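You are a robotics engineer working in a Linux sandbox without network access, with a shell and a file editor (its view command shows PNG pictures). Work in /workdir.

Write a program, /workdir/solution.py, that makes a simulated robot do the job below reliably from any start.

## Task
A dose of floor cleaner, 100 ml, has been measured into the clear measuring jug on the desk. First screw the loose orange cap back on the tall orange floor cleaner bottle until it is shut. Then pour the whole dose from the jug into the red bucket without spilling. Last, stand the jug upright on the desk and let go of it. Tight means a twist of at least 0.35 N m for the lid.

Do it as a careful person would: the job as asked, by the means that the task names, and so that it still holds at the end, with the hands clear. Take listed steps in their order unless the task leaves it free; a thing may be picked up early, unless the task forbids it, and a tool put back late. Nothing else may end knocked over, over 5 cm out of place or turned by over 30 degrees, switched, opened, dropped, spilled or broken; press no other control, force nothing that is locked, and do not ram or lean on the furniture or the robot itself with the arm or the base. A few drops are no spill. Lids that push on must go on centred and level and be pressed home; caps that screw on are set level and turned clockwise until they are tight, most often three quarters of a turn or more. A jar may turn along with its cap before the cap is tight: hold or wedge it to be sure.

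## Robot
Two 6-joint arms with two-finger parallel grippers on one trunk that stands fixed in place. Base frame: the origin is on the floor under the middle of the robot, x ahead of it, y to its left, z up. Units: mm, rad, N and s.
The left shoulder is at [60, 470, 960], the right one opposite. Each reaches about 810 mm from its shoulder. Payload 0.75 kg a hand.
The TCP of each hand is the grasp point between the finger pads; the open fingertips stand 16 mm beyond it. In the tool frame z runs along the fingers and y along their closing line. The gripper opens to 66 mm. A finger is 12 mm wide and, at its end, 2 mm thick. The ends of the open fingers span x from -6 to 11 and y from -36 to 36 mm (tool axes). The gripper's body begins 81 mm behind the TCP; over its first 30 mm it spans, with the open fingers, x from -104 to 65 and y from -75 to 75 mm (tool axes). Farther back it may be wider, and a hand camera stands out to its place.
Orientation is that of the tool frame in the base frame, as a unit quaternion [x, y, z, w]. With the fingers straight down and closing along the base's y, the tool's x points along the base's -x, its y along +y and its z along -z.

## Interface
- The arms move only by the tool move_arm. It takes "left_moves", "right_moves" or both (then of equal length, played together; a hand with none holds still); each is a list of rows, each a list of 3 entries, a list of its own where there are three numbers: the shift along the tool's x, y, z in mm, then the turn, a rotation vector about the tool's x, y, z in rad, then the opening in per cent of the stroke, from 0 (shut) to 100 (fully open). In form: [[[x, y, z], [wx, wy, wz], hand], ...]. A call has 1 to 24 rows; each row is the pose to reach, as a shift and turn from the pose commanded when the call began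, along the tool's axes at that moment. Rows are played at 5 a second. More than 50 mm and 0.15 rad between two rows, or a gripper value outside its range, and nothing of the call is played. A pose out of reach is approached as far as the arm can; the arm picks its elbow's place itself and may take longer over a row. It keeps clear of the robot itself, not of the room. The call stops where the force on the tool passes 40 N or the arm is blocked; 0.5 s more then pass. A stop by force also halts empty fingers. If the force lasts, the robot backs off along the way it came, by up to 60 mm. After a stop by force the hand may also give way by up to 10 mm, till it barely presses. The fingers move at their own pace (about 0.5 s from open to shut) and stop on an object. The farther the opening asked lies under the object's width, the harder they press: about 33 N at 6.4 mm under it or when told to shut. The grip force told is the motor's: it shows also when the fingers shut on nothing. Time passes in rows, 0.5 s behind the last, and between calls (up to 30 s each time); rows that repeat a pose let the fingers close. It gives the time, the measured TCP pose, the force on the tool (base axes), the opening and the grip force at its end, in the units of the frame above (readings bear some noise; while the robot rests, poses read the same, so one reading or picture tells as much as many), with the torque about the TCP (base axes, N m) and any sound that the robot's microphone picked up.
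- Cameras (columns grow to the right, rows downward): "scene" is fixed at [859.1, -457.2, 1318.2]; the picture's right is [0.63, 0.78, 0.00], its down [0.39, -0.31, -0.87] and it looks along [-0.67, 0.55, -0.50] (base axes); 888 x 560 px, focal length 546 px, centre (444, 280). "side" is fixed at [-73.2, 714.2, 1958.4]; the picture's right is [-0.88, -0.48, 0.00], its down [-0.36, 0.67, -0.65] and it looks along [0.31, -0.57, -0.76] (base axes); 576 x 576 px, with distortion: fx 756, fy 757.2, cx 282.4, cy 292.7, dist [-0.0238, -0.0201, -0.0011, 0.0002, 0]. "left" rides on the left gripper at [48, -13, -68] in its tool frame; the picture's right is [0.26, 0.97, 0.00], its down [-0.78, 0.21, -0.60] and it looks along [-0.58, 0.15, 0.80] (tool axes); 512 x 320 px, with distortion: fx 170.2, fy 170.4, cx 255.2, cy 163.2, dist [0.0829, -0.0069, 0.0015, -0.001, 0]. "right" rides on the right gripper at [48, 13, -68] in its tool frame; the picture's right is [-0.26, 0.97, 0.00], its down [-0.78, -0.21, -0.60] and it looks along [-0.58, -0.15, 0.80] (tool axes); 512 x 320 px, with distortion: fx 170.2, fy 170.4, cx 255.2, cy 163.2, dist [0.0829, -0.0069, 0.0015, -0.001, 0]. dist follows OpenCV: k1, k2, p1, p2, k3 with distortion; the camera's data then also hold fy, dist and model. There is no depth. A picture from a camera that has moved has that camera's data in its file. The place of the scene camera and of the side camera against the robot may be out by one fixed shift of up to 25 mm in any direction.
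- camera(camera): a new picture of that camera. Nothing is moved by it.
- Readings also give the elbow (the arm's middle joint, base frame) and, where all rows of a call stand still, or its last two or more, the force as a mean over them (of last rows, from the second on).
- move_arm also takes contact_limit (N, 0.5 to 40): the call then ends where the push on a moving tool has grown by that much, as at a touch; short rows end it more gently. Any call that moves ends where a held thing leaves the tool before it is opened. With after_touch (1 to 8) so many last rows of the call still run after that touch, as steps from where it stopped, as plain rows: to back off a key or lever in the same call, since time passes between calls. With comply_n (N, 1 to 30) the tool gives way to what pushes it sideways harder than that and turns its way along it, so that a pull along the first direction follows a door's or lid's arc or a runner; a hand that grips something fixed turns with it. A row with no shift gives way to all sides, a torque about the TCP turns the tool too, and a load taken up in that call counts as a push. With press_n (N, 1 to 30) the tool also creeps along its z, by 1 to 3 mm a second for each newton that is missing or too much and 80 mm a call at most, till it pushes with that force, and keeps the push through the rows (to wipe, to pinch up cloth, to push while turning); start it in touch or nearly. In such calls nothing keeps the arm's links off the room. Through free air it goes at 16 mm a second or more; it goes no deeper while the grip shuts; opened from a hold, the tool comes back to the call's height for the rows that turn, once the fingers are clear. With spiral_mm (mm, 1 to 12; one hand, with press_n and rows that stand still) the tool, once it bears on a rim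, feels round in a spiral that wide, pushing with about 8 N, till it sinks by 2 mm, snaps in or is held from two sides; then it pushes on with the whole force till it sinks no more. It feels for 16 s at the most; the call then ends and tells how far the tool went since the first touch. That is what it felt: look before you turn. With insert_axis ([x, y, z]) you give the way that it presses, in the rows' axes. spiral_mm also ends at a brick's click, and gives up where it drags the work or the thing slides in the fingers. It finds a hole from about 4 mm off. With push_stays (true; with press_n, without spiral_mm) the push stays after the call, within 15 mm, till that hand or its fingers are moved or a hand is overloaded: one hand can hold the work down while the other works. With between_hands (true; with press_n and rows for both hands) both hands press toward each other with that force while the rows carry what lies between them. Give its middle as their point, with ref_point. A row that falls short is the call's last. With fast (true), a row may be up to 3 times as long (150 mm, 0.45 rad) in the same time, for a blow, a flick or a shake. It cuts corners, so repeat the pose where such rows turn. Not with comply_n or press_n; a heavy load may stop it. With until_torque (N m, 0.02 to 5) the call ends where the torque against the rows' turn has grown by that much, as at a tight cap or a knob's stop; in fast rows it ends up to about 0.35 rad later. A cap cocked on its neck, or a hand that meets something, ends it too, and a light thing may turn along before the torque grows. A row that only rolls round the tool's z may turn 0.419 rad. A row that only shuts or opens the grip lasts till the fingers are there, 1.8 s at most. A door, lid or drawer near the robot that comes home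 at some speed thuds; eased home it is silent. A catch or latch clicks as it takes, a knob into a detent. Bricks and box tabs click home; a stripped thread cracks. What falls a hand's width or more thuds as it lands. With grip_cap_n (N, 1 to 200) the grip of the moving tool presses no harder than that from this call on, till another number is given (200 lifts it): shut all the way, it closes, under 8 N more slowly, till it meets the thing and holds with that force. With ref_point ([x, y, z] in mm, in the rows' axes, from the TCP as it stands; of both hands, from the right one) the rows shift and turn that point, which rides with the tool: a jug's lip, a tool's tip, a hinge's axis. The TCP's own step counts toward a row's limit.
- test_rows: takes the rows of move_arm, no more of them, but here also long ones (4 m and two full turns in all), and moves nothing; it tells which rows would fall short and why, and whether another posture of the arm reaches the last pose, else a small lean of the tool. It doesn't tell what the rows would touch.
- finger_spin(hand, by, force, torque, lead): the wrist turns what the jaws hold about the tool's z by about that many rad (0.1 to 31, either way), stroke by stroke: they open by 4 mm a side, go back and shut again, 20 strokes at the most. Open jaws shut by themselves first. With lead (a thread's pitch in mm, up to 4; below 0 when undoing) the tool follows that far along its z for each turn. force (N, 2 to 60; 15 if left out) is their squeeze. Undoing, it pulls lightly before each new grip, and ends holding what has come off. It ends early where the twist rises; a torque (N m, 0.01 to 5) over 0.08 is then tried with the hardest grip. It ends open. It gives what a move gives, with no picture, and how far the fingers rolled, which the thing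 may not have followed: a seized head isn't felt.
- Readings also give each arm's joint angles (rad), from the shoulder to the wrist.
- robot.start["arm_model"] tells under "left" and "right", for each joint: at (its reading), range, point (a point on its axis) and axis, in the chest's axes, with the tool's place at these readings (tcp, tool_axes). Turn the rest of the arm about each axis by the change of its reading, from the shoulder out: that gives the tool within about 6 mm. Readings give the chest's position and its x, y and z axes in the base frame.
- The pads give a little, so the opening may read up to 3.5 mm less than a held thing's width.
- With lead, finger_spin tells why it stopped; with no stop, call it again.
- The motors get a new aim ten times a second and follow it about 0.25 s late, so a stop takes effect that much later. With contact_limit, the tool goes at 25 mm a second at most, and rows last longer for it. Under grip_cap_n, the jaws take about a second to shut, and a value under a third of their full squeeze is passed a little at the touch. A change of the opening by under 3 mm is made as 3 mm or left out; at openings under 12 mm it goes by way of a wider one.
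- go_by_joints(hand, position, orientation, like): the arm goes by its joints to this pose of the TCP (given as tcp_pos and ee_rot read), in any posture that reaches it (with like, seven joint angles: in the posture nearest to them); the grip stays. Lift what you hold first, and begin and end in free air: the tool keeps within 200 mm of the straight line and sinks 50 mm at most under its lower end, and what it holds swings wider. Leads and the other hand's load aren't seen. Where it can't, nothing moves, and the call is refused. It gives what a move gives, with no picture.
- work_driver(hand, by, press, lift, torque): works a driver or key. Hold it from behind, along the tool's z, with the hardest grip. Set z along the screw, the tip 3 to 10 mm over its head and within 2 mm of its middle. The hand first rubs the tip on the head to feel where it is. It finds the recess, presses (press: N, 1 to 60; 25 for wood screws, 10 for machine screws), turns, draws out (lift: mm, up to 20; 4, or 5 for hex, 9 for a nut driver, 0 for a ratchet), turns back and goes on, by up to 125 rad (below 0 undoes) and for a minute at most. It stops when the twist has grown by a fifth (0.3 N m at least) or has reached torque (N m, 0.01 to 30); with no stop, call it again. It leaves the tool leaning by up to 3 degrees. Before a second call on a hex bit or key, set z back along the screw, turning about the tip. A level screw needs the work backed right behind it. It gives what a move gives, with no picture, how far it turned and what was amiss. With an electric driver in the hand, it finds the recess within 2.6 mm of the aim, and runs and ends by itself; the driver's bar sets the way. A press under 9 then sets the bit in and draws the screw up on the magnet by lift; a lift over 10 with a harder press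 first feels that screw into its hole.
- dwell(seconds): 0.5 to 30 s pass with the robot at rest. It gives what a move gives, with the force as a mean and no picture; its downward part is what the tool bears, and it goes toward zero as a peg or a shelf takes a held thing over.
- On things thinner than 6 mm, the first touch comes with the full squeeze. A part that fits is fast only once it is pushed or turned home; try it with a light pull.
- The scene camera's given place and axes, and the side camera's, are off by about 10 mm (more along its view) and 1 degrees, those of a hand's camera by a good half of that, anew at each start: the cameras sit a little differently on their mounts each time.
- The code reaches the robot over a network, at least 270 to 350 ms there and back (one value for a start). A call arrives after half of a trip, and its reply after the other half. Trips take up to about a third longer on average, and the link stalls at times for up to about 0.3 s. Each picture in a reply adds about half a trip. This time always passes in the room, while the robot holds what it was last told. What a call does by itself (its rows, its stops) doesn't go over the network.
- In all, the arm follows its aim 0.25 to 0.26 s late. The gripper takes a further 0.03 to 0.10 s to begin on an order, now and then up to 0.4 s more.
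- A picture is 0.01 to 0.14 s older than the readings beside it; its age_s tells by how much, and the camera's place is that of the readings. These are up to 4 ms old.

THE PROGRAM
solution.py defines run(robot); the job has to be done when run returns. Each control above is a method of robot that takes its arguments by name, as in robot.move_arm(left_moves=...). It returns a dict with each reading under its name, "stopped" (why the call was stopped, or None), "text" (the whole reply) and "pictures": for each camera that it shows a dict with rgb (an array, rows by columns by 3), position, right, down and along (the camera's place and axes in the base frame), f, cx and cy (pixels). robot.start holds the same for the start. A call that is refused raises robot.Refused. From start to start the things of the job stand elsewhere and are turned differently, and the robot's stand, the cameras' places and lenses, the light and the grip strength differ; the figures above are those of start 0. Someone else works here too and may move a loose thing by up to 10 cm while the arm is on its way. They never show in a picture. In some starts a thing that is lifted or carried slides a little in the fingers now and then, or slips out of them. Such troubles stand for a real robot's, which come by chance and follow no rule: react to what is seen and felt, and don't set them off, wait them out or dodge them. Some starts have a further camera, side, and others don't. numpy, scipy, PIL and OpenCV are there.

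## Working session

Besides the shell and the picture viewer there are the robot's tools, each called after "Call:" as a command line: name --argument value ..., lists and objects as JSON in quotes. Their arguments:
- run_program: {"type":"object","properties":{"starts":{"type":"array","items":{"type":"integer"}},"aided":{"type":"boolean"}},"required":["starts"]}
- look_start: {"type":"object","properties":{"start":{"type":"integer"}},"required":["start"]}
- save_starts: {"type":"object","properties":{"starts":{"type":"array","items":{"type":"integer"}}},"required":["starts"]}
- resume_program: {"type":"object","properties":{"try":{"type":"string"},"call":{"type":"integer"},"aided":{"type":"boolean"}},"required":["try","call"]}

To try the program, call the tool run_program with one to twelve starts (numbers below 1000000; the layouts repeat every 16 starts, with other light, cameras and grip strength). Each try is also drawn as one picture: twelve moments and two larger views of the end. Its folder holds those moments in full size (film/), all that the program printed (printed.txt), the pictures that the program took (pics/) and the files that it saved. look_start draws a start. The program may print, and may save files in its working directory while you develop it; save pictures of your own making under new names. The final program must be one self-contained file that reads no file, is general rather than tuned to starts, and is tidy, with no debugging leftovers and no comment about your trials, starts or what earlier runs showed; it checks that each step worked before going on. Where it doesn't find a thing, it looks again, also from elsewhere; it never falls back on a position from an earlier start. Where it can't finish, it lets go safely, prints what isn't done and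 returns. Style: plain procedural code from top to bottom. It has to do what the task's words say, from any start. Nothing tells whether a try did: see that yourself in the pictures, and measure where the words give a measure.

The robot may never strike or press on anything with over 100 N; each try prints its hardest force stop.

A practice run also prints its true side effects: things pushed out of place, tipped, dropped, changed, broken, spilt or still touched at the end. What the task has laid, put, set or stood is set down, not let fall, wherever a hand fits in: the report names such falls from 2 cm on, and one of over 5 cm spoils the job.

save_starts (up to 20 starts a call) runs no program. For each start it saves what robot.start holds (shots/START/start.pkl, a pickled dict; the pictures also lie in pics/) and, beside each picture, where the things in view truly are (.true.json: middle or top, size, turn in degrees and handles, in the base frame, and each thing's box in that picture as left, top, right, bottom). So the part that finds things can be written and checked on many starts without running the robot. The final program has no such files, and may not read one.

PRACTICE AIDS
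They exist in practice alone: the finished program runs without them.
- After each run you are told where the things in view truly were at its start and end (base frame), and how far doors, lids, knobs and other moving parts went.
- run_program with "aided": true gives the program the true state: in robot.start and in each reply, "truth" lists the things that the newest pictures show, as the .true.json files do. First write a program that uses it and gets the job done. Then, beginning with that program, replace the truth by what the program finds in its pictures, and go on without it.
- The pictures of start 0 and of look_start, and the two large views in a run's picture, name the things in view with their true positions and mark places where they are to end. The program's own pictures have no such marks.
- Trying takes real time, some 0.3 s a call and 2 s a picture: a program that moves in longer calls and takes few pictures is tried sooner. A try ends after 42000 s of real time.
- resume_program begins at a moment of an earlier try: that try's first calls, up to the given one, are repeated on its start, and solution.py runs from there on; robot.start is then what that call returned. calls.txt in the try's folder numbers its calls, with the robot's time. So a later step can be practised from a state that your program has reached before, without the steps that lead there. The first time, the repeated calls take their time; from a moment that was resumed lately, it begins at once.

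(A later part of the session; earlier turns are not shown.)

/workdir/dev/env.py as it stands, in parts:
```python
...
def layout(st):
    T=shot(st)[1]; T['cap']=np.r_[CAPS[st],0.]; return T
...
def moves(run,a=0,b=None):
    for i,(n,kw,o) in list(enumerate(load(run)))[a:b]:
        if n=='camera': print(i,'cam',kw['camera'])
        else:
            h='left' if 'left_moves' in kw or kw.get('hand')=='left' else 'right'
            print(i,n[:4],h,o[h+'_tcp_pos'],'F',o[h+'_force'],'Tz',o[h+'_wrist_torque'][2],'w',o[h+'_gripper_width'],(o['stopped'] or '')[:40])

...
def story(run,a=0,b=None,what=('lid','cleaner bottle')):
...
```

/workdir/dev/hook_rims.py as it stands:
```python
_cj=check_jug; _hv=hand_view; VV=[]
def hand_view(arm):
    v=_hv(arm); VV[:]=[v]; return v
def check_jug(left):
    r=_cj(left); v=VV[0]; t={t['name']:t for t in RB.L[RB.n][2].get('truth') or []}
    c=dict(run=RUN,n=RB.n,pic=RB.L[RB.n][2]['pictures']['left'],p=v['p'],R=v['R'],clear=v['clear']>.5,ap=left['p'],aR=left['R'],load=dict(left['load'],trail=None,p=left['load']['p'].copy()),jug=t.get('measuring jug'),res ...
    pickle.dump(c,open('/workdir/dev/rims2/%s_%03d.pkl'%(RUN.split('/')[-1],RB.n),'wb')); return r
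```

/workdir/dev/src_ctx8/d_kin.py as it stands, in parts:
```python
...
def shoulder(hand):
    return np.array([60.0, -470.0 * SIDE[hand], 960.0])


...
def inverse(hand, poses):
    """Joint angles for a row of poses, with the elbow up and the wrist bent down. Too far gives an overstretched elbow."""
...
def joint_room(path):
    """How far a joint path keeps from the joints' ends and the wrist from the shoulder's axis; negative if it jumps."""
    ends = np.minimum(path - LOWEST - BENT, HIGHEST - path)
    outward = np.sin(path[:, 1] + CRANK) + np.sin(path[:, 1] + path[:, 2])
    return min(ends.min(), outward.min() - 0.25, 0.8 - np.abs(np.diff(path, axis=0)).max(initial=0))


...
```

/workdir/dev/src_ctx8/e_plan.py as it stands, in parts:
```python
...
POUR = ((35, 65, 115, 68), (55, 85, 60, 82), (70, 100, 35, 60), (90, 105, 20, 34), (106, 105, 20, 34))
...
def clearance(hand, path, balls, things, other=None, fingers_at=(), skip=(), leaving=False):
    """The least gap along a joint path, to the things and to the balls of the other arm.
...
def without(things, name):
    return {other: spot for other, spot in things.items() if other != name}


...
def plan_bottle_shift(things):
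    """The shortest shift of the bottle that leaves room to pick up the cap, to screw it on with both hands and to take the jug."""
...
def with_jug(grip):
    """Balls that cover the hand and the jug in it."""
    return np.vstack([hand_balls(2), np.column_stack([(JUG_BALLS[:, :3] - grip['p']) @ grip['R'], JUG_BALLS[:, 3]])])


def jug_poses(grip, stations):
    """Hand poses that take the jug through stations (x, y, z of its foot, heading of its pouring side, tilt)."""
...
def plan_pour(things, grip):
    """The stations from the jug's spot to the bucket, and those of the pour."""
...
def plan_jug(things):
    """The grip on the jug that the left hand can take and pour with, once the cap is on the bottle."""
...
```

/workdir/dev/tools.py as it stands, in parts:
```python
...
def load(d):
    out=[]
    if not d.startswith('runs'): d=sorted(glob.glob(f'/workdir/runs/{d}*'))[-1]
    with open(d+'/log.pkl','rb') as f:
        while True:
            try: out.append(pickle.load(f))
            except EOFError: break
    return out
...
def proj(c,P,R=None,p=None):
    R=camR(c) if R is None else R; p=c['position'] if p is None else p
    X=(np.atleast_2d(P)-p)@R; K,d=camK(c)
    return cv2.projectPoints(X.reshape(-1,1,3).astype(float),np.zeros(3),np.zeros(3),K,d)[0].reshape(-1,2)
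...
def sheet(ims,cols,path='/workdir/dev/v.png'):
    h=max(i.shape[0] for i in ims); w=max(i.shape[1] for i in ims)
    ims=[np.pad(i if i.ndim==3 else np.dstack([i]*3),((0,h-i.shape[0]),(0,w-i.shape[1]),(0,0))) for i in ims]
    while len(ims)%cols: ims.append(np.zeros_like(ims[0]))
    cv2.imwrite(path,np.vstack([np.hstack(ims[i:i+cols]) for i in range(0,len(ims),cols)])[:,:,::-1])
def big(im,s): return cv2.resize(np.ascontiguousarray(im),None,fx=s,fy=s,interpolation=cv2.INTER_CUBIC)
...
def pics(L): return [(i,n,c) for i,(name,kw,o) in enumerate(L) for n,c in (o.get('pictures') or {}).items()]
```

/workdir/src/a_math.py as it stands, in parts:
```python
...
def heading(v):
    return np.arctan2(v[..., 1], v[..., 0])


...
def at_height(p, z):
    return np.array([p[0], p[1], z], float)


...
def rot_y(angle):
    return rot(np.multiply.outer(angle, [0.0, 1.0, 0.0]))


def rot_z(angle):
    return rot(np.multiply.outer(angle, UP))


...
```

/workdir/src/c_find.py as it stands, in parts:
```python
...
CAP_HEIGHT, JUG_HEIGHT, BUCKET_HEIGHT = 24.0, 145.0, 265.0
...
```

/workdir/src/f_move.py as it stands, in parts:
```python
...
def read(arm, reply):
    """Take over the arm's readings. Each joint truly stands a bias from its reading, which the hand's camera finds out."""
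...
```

```bash
cd /workdir; python3 -c "
exec(open('/workdir/dev/env.py').read())
story('runs/037_start18',17,68,('cleaner bottle',))
L=load('runs/037_start18'); print(L[29][2]['text'][:900]); print(L[28][2]['right_joint angles'])" | cut -c1-900; python3 dev/slides.py runs/037*
```

```text
17 R2 [459,-66,1012] [-24,-24,-12] q2 0.61 w66  bot [465,-48,854] y180.0 t0
18 R2 [459,-66,1003] [24,25,9] q2 0.65 w66  bot [465,-48,854] y180.0 t0
19 R2 [458,-67,1011] [-4,-3,-9] q2 0.62 w66  bot [465,-48,854] y180.0 t0
20 R2 [459,-67,1017] [6,7,-4] q2 0.61 w66  bot [465,-48,854] y180.0 t0
21 cam r bot [465,-48,854] y180.0 t0
22 R3 [463,-62,993] [6,4,8] q2 0.72 w66  bot [465,-48,854] y180.0 t0
23 R2 [463,-62,982] [-5,-6,0] q2 0.73 w66  bot [465,-48,854] y180.0 t0
24 R2 [461,-62,981] [-14,-14,-6] q2 0.72 w66  bot [465,-48,854] y180.0 t0
25 R2 [461,-61,991] [-4,-6,-9] q2 0.72 w66  bot [465,-48,854] y180.0 t0
26 R2 [462,-62,982] [7,7,8] q2 0.74 w66  bot [465,-48,854] y180.0 t0
27 R4 [463,-58,969] [-15,-14,-3] q2 0.74 w66  bot [465,-48,854] y180.0 t0
28 R4 [464,-58,968] [-17,-18,1] q2 0.74 w34  bot [465,-48,854] y180.0 t0
29 R6 [462,-58,979] [-18,-19,-12] q2 0.64 w33 STOP bot [462,-47,864] y-179.0 t1
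30 R2 [464,-58,979] [20,21,3] q2 0.64 w33  bot [465,-45,864] y-179.0 t0
31 R2 [465,-59,977] [14,15,-5] q2 0.65 w33  bot [465,-47,862] y-180.0 t1
32 R2 [463,-58,980] [-5,-3,-3] q2 0.65 w33 STOP bot [464,-45,865] y-179.0 t1
33 R2 [464,-62,979] [-8,-6,-16] q2 0.65 w33  bot [464,-50,863] y-180.0 t1
34 R2 [465,-60,980] [14,13,-6] q2 0.66 w33  bot [466,-47,864] y-180.0 t1
35 R2 [464,-58,987] [-16,-16,-10] q2 0.63 w33 STOP bot [466,-45,871] y-180.0 t1
36 R2 [463,-59,979] [16,14,-5] q2 0.66 w33  bot [463,-48,863] y-179.0 t1
37 R2 [462,-59,980] [7,6,-12] q2 0.66 w33  bot [461,-47,864] y-179.0 t1
38 R2 [462,-59,987] [-2,-1,-15] q2 0.66 w33  bot [463,-46,872] y-179.0 t1
39 R9 [461,-64,986] [-20,-20,-12] q2 0.69 w33 STOP bot [461,-52,871] y-180.0 t1
40 R9 [461,-69,974] [-25,-26,-14] q2 0.74 w33 STOP bot [460,-59,858] y179.0 t2
41 R9 [460,-74,975] [-24,-24,-14] q2 0.80 w32 STOP bot [460,-63,859] y178.0 t1
42 R7 [458,-79,972] [-24,-24,-14] q2 0.84 w32 STOP bot [458,-69,856] y177.0 t2
43 R10 [464,-57,971] [-17,-15,-9] q2 0.63 w32 STOP bot [464,-46,855] y-179.0 t1
44 R8 [464,-59,972] [9,8,-11] q2 0.63 w32  bot [464,-47,856] y-179.0 t1
45 R3 [462,-60,971] [-26,-25,-16] q2 0.65 w32 STOP bot [463,-48,855] y-180.0 t1
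46 R4 [463,-60,971] [-21,-19,-13] q2 0.65 w32 STOP bot [464,-47,854] y-179.0 t1
47 R4 [462,-58,986] [-19,-19,-12] q2 0.62 w32 STOP bot [464,-44,870] y-179.0 t1
48 R5 [463,-58,971] [-8,-7,-6] q2 0.65 w32 STOP bot [464,-45,855] y-179.0 t1
49 R4 [463,-59,972] [0,0,0] q2 0.65 w32 STOP bot [463,-47,856] y-179.0 t1
50 R4 [466,-55,972] [7,7,2] q2 0.66 w32 STOP bot [468,-41,857] y-179.0 t1
51 R4 [464,-58,984] [7,8,-16] q2 0.62 w32  bot [465,-45,868] y-179.0 t1
52 R2 [463,-59,978] [-24,-23,-15] q2 0.64 w32 STOP bot [463,-48,862] y-179.0 t1
53 R2 [462,-60,974] [-14,-14,-9] q2 0.66 w32 STOP bot [462,-48,859] y-179.0 t1
54 R3 [465,-58,982] [10,11,-15] q2 0.64 w32  bot [467,-44,867] y-179.0 t1
55 R2 [464,-59,982] [-22,-21,-13] q2 0.64 w32 STOP bot [465,-46,866] y-179.0 t0
56 R2 [464,-59,979] [-13,-12,-8] q2 0.65 w32 STOP bot [465,-47,863] y-179.0 t1
57 R3 [463,-58,988] [4,5,-15] q2 0.63 w32  bot [465,-45,872] y-179.0 t1
58 R5 [463,-59,997] [-15,-14,-10] q2 0.64 w32 STOP bot [465,-45,881] y-179.0 t1
59 R6 [463,-61,972] [-6,-6,-6] q2 0.68 w32 STOP bot [463,-50,855] y-179.0 t2
60 R3 [462,-59,975] [-2,-1,-3] q2 0.67 w32 STOP bot [463,-48,859] y-179.0 t1
61 R3 [461,-60,972] [1,0,0] q2 0.72 w32 STOP bot [462,-49,856] y-179.0 t1
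62 L4 [244,444,1173] [0,0,-1] q2 1.66 w66  bot [462,-49,855] y-179.0 t1
63 R24 [461,-76,971] [-23,-22,-11] q2 0.77 w32 STOP bot [462,-63,855] y179.0 t1
64 R24 [464,-81,971] [3,2,0] q2 0.79 w32 STOP bot [465,-67,855] y178.0 t1
65 R24 [452,-186,1092] [7,5,7] q2 0.97 w0 STOP bot [406,-320,761] y156.0 t90
66 R23 [223,-449,1184] [9,2,10] q2 1.66 w0  bot [404,-319,761] y156.0 t90
67 R4 [223,-450,1184] [7,2,8] q2 1.66 w66  bot [404,-319,761] y156.0 t90
t: 58.6
left_tcp_pos: [243.3, 444.2, 1173.5]
left_ee_rot: [-0.002, 1.0, -0.009, 0.014]
left_force: [0.4, 1.5, 3.3]
left_wrist_torque: [-0.04, 0.31, -0.03]
left_gripper_width: 66.0
left_grip_force: 0.1
left_joint angles: [0.126, -0.511, 0.0, 1.662, 0.014, 1.962, 0.134]
left_elbow: [-34.0, 481.9, 1251.0]
right_tcp_pos: [462.1, -58.4, 979.2]
right_ee_rot: [-0.496, 0.866, 0.036, 0.057]
right_force: [-18.3, -18.9, -11.6]
right_wrist_torque: [0.29, -0.24, -0.05]
right_gripper_width: 33.0
right_grip_force: 26.4
right_joint angles: [0.782, 0.78, 0.0, 0.637, 0.042, 1.597, -0.255]
right_elbow: [240.1, -291.1, 1130.9]
right joints allow a turn about the tool's z of: [3.316, -2.793]
chest position: [0.2, 0.0, 959.8]
chest axes: [[1.0, 0.0, -0.0001], [0.0, 1.0, 0.0], [0.0001, 0.0, 1.0]]
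stops so far: 1, the hardest at 40 N
stopped in row 6 (right hand): the force on the tool passed its limit at 40 N 
[0.78, 0.749, 0.0, 0.737, 0.044, 1.508, -0.26]
037_start17 lid(69s) jug(108s)
037_start18 bottle(58s)
037_start19 lid(65s) jug(104s)
037_start20 bottle(29s) lid(61s) jug(102s #206 t9-15 [-2,-8,-9] tilt35 #219 t57-63 [5,8,9] tilt1)
037_start21 lid(67s) jug(96s)
037_start23 lid(62s) jug(138s)
037_start27 bottle(33s) lid(61s) jug(136s)
037_start30 bottle(32s) lid(62s) jug(135s #239 t68-74 [3,0,7] tilt34)
```

View /workdir/runs/037_start18/film.png

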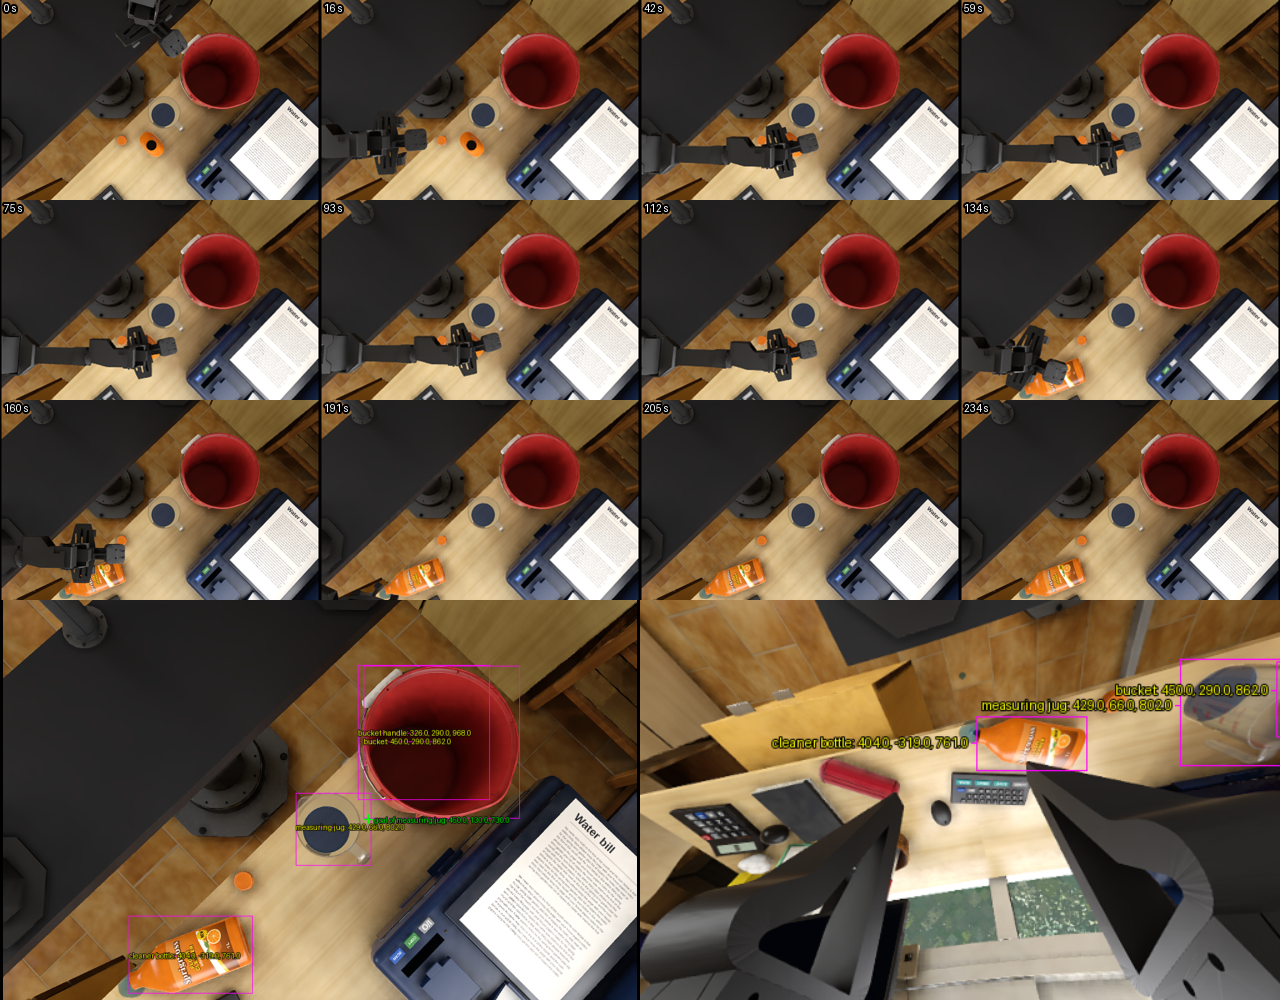

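```bash
cd /workdir; cat > /tmp/t.py <<'EOF'
exec(open('/workdir/dev/env.py').read())
for run in sorted(glob.glob('runs/03[4-7]*')):
    L=load(run); o=''
    for h in ('right','left'):
        D=[]
        for n,kw,r in L:
            if n=='move_arm' and h+'_moves' in kw and r[h+'_grip_force']<5: D.append((r[h+'_joint angles'][3],np.linalg.norm(r[h+'_force']),bool(r['stopped'])))
        D=np.array(D)
        if len(D)==0: continue
        o+=' | '+h[0]
        for a,b in ((0,.6),(.6,.7),(.7,.8),(.8,.95),(.95,1.2),(1.2,1.6)):
            m=(D[:,0]>=a)&(D[:,0]<b); o+=' %3s%s'%('%.0f'%D[m,1].max() if m.any() else '-','!'*int(D[m,2].sum()))
    print('%-12s'%run[5:],o)
EOF
python3 /tmp/t.py; cat dev/plantest.py
```

```text
034_start11   | r  34  37  26  33  10  18 | l  35  34  33  32  32  22
034_start2    | r  35  34  33  25  10  19 | l   -   -  29  27  29  19
034_start6    | r  35   -   4  28  27  23 | l   -   -   -   -   -   -
034_start7    | r  32  33  34  25  11  18 | l   -   -  29  22  24  23
034_start8    | r  36  29  38   -  12  21 | l   -   -  31  30   -  20
034_start9    | r   -   -   -   -  22  35!! | l   -   -  32  34  30  27
035_start0    | r   -   -   -  23  25  20 | l   -   -  31  29  27  19
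035_start10   | r  34  33  26  33  30  19 | l   -   -  28  22  26  17
035_start12   | r  33  28  28  11  12  18 | l  30   -  25  30  23  24
035_start13   | r   -   -   -   -   -  20 | l  31  32   -  28  30  21
035_start14   | r  32  37   -  29  10  19 | l   -   -   -   -  24  23
035_start15   | r  35   -   -   -  27  18 | l   -   -   -   -   -   -
035_start25   | r   -   -   -   -  26  21 | l   -   -  32  32  28  22
035_start6    | r   -   -  30  30  24  22 | l   -   -   -  25  25  24
036_start1    | r   -   -  16  26  30  20 | l   -   -   -   -   -  21
036_start14   | r  36   -   -  29  29  19 | l  36   -  32  31  30  22
036_start15   | r   -   -   -  26  29  25 | l   -   -   -   -  26  25
036_start2    | r  37!  22  38  27  10  20 | l   -   -   -  25  26  19
036_start6    | r   -   -   -  23  25  21 | l   -  29  29  25  27  17
036_start8    | r  36  38  37   -  30  20 | l   -   -   -   -  19  24
037_start17   | r   -   -  32  30  31  21 | l   -   -   -   -   -  20
037_start18   | r  34  36  21   -  25  21 | l   -   -   -   -   -   -
037_start19   | r  32   -  24  30  18  18 | l   -   -   -   -  22  19
037_start20   | r  31  31  35  33   8  18 | l   -   -   -   -  26  21
037_start21   | r   -  14  32  32  28  18 | l   -   -   -   -   4  25
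037_start23   | r  34   -   -  21   4  17 | l   -   -   -   -  22  22
037_start27   | r  18  34  34  34  26  18 | l   -  35  38  31  31  22
037_start30   | r  38   -  27  30  21  17 | l   -   -   -  31  18  22
exec(open('/workdir/dev/env.py').read())
for st in range(16):
  try:
    T=layout(st); t=time.time()
    if st==6: r=plan_jug_shift(T); print(r[0],r[2]['shift'],r[2]['pours'],time.time()-t); T['jug']+=r[2]['shift']
    g0,_,sh=plan_bottle_shift(T); gs=plan_pinch(T,'bottle',NECK_GRIP,sh); T=dict(T,bottle=T['bottle']+sh)
    gc,_,R=plan_cap(T)
    g,c,p=plan_hold({('shut' if k=='bottle' else k):v for k,v in T.items()},'shut'); ask=abs(wrap(2*(p['azimuth']-T['bottle'][2])))/2
    o='%2d room %.0f cap %2.0f lean %4.1f sh %s pinch %.0f/%.1f hold %.0f az %.0f ask %.0f dip %.2f roll %.0f mid %.1f |'%(st,g0,gc,-R[2,0],(sh*[1,1,57]).round().astype(int),gs[0],gs[2][2,0],g,np.degrees(p['azimuth']),np.degrees(ask),p['dip'],p['roll'],p['middle'])
    del T['cap']
    gj,_,g=plan_jug(T); gp,c,(carry,pour)=plan_pour(T,g)
    P=inverse('left',jug_poses(g,carry+pour))
    print(o,'pours %.0f R20 %.2f gap %.0f %.0f'%(np.degrees(g['pours']),g['R'][2,0],gj,gp),'room %.2f'%joint_room(P),'%.1fs'%(time.time()-t))
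  except Failed as e: print(o,e)
```

```bash
cd /workdir; for s in 17 21 20 19; do python3 dev/trace.py runs/037_start$s "$(cat dev/hook_rims.py)" >/dev/null & [ $s = 21 ] && wait; done; wait
cat > dev/inhand.py <<'EOF'
exec(open('/workdir/dev/env.py').read())
for run in sys.argv[1:]:
    L=load(run); out=[]; held=False
    for i,(n,kw,o) in enumerate(L):
        if n in('refused','camera','start'): continue
        T={t['name']:t for t in o.get('truth') or []}
        j=T.get('measuring jug'); w=o['left_gripper_width']
        if j and w<24 and o['left_grip_force']>10:
            R=Rotation.from_quat(o['left_ee_rot']).as_matrix(); c=(np.array(j['centre'])-o['left_tcp_pos'])@R
            if not held: R0=R; c0=c; held=True; out.append('F%.0f'%o['left_grip_force'])
            hand_tilt=np.degrees(np.arccos(np.clip((R@R0.T)[2,2],-1,1)))
            s='%d:%d/%.0f%sw%.1f'%(i,j['tilt'],hand_tilt,(c-c0).round().astype(int).tolist(),w)
            if len(kw.get('left_moves',[]))>5 or len(out)<2: out.append(s.replace(' ',''))
        elif w>24: held=False
    print(run[5:],' '.join(out))
EOF
python3 dev/inhand.py runs/037_start{17,21,20,19}
cat > /tmp/t.py <<'EOF'
exec(open('/workdir/dev/env.py').read())
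ims=[]
for s in (17,21):
  for f in sorted(glob.glob(f'/workdir/dev/rims2/037_start{s}_*'))[0::1]:
    c=pickle.load(open(f,'rb')); im=c['pic']['rgb'][:260,130:400].copy(); cv2.putText(im,f[-10:-4],(4,250),0,.5,(255,255,0),1); ims.append(im)
sheet(ims,6)
EOF
python3 /tmp/t.py
```

```text
037_start17 F30 163:2/0[0,0,0]w4.9 165:2/1[0,0,0]w4.9 168:2/0[-1,1,0]w4.9 171:26/28[-3,2,-2]w4.9 172:33/36[-3,3,-3]w4.9 175:53/56[-3,2,-4]w4.5 178:68/75[0,3,-6]w4.5 179:92/99[0,1,-7]w4.2 180:100/107[0,1,-6]w4.2 182:77/84[0,3,-7]w4.2 183:55/63[2,4,-7]w4.2 184:31/33[6,5,0]w3.1 185:8/4[8,5,3]w3.1 186:9/1[9,3,3]w3.1
037_start21 F33 167:4/0[0,0,0]w2.7 169:3/2[0,0,0]w2.7 172:3/1[2,1,6]w2.4 176:33/35[4,2,12]w2.4 179:54/55[7,4,12]w2.4 182:72/74[9,7,14]w2.4 183:96/99[11,11,14]w2.4 184:104/107[12,11,13]w2.4 186:81/84[10,8,14]w2.4 187:61/62[10,4,18]w2.4 188:33/34[8,2,18]w2.4 189:1/1[8,-1,19]w2.4 190:1/1[7,-2,20]w2.4
037_start20 F27 198:0/0[0,0,0]w3.8 200:2/2[-1,-1,0]w3.8 203:0/0[-3,0,1]w3.8 206:35/34[-6,-8,-8]w3.8 209:55/55[-10,-12,-13]w3.8 212:73/73[-16,-18,-12]w3.8 213:98/97[-23,-27,-11]w3.8 214:106/105[-24,-28,-11]w3.6 216:83/83[-19,-22,-12]w3.6 217:62/62[-12,-13,-13]w3.6 218:34/34[-6,-7,-9]w3.6 219:1/1[-1,0,0]w3.6 220:2/2[-1,0,1]w3.6
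037_start19 F33 165:6/0[0,0,0]w3.3 167:5/1[0,-1,2]w3.0 170:8/12[0,-1,3]w3.0 173:31/35[1,2,4]w3.0 176:52/56[1,3,4]w3.0 179:69/74[1,6,3]w3.0 180:93/98[4,7,2]w2.6 181:101/106[4,8,2]w2.6 183:79/84[2,7,2]w2.6 184:58/62[0,4,3]w2.6 185:30/34[0,2,4]w2.6 186:3/4[-1,-1,2]w2.6 187:5/1[-1,-1,2]w2.6
```

View /workdir/dev/v.png

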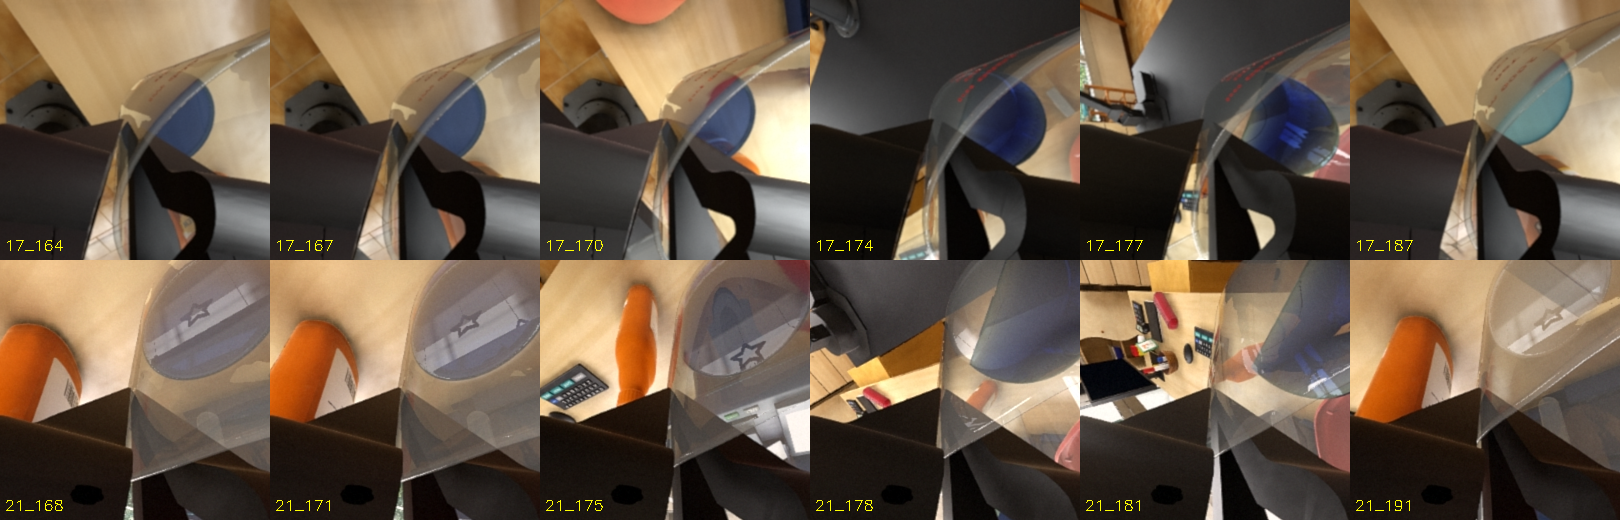

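```bash
cd /workdir; ls runs/037_start17/film; cat > /tmp/t.py <<'EOF'
exec(open('/workdir/dev/env.py').read())
ims=[]
for s in (17,19,20,21,23,27,30):
    L=load(f'runs/037_start{s}')
    if s==17:
        for i,n,c in pics(L):
            if i>190 and n in('right','side','scene') and len(ims)<5:
                u=proj(c,np.array([373.,52,760]))[0].astype(int); print(i,n,u)
                if 0<u[0]<c['rgb'].shape[1]: ims.append(big(np.pad(c['rgb'],((60,60),(60,60),(0,0)))[u[1]:u[1]+120,u[0]:u[0]+120],2))
    else:
        c=[c for i,n,c in pics(L) if n=='left'][-1]; ims.append(big(c['rgb'][:200,170:400],1.2))
sheet(ims,6)
for st in range(16):
    T=layout(st)
    if st==6: T['jug']+=[0,80,0]
    T=dict(T,bottle=T['bottle']+plan_bottle_shift(T)[2]); del T['cap']
    gj,_,g=plan_jug(T); gp,c,(carry,pour)=plan_pour(T,g); o=''
    P0=POUR
    outward=heading(at_height(T['bucket'],0)-shoulder('left')); sw=(pour[-1][3]-outward)
    for tl in (106,115,125,135):
        last=np.array(pour[-1]); lip=last[:3]+rot_z(last[3])@rot_y(last[4])@[60,0,JUG_HEIGHT]; t=np.radians(tl)
        P=inverse('left',jug_poses(g,[pour[-2],[*(lip-rot_z(last[3])@rot_y(t)@[60,0,JUG_HEIGHT]),last[3],t]]))
        o+=' | %.2f %.0f q2 %.2f'%(joint_room(P),clearance('left',P,with_jug(g),without(T,'jug')),P[-1,2])
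    P=inverse('left',jug_poses(g,carry+pour))
    print(st,'%.0f %.1f'%(np.degrees(g['pours']),g['R'][2,0]),o,P[-1].round(1),'minq2 %.2f'%P[:,2].min())
EOF
python3 /tmp/t.py
```

```text
00_0s.png
01_35s.png
02_69s.png
03_103s.png
04_149s.png
05_200s.png
06_255s.png
07_327s.png
08_410s.png
09_483s.png
10_550s.png
11_596s.png
223 side [307 343]
224 scene [567 354]
226 right [288 113]
228 right [326  79]
230 right [210  67]
0 46 -0.2  | 0.72 40 q2 2.04 | 0.68 40 q2 2.10 | 0.51 38 q2 2.15 | 0.33 24 q2 2.18 [ 0.2  0.   2.   1.9  1.4 -0.5] minq2 0.91
1 -46 0.2  | 0.23 40 q2 1.63 | 0.14 40 q2 1.67 | 0.03 12 q2 1.71 | -0.08 -33 q2 1.74 [ 0.1  0.3  1.6  1.6  2.  -0.4] minq2 0.87
2 -112 -0.2  | 0.72 49 q2 2.08 | 0.68 48 q2 2.14 | 0.51 47 q2 2.19 | 0.33 31 q2 2.22 [ 0.  -0.   2.1  1.9  1.4 -0.5] minq2 0.80
3 68 -0.2  | 0.73 43 q2 2.15 | 0.64 42 q2 2.21 | 0.47 41 q2 2.26 | 0.29 26 q2 2.29 [ 0.1 -0.1  2.1  1.9  1.4 -0.5] minq2 0.78
4 46 -0.0  | 0.63 40 q2 1.95 | 0.50 40 q2 2.00 | 0.34 38 q2 2.05 | 0.18 20 q2 2.08 [-0.   0.1  1.9  1.8  1.6 -0.5] minq2 0.67
5 -112 -0.4  | 0.63 49 q2 2.25 | 0.62 48 q2 2.32 | 0.62 47 q2 2.37 | 0.42 35 q2 2.41 [ 0.2 -0.2  2.3  2.   1.2 -0.5] minq2 0.79
6 -46 0.2  | 0.21 40 q2 1.70 | 0.12 40 q2 1.74 | 0.01 3 q2 1.78 | -0.11 -43 q2 1.81 [ 0.2  0.3  1.7  1.6  2.  -0.4] minq2 0.75
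7 -112 -0.2  | 0.67 49 q2 2.22 | 0.62 48 q2 2.28 | 0.44 47 q2 2.33 | 0.26 31 q2 2.37 [ 0.  -0.2  2.2  1.9  1.4 -0.5] minq2 0.93
8 46 -0.0  | 0.55 40 q2 2.14 | 0.41 40 q2 2.19 | 0.26 38 q2 2.24 | 0.09 20 q2 2.27 [-0.1 -0.1  2.1  1.7  1.6 -0.5] minq2 0.91
9 68 -0.4  | 0.62 43 q2 2.27 | 0.62 42 q2 2.33 | 0.60 41 q2 2.38 | 0.40 29 q2 2.42 [ 0.4 -0.2  2.3  2.   1.2 -0.5] minq2 0.63
10 46 -0.2  | 0.54 40 q2 1.98 | 0.43 40 q2 2.02 | 0.30 38 q2 2.06 | 0.16 21 q2 2.09 [ 0.1  0.1  2.   1.7  1.7 -0.4] minq2 0.71
11 -132 0.2  | 0.22 39 q2 1.64 | 0.14 39 q2 1.68 | 0.03 13 q2 1.72 | -0.08 -31 q2 1.75 [ 1.   0.3  1.6 -1.6  2.   0.3] minq2 0.55
12 46 -0.2  | 0.72 40 q2 2.02 | 0.69 40 q2 2.07 | 0.52 38 q2 2.12 | 0.35 24 q2 2.15 [ 0.1  0.   2.   1.9  1.4 -0.5] minq2 0.61
13 68 -0.4  | 0.58 43 q2 2.31 | 0.57 42 q2 2.37 | 0.57 41 q2 2.43 | 0.38 29 q2 2.47 [ 0.3 -0.2  2.3  2.   1.3 -0.5] minq2 0.73
14 90 -0.0  | 0.57 48 q2 2.08 | 0.44 48 q2 2.14 | 0.29 45 q2 2.18 | 0.12 25 q2 2.22 [-0.  -0.   2.1  1.8  1.6 -0.5] minq2 0.70
15 46 -0.2  | 0.54 40 q2 1.98 | 0.43 40 q2 2.02 | 0.30 38 q2 2.06 | 0.16 21 q2 2.09 [ 0.1  0.1  2.   1.7  1.7 -0.4] minq2 0.71
```

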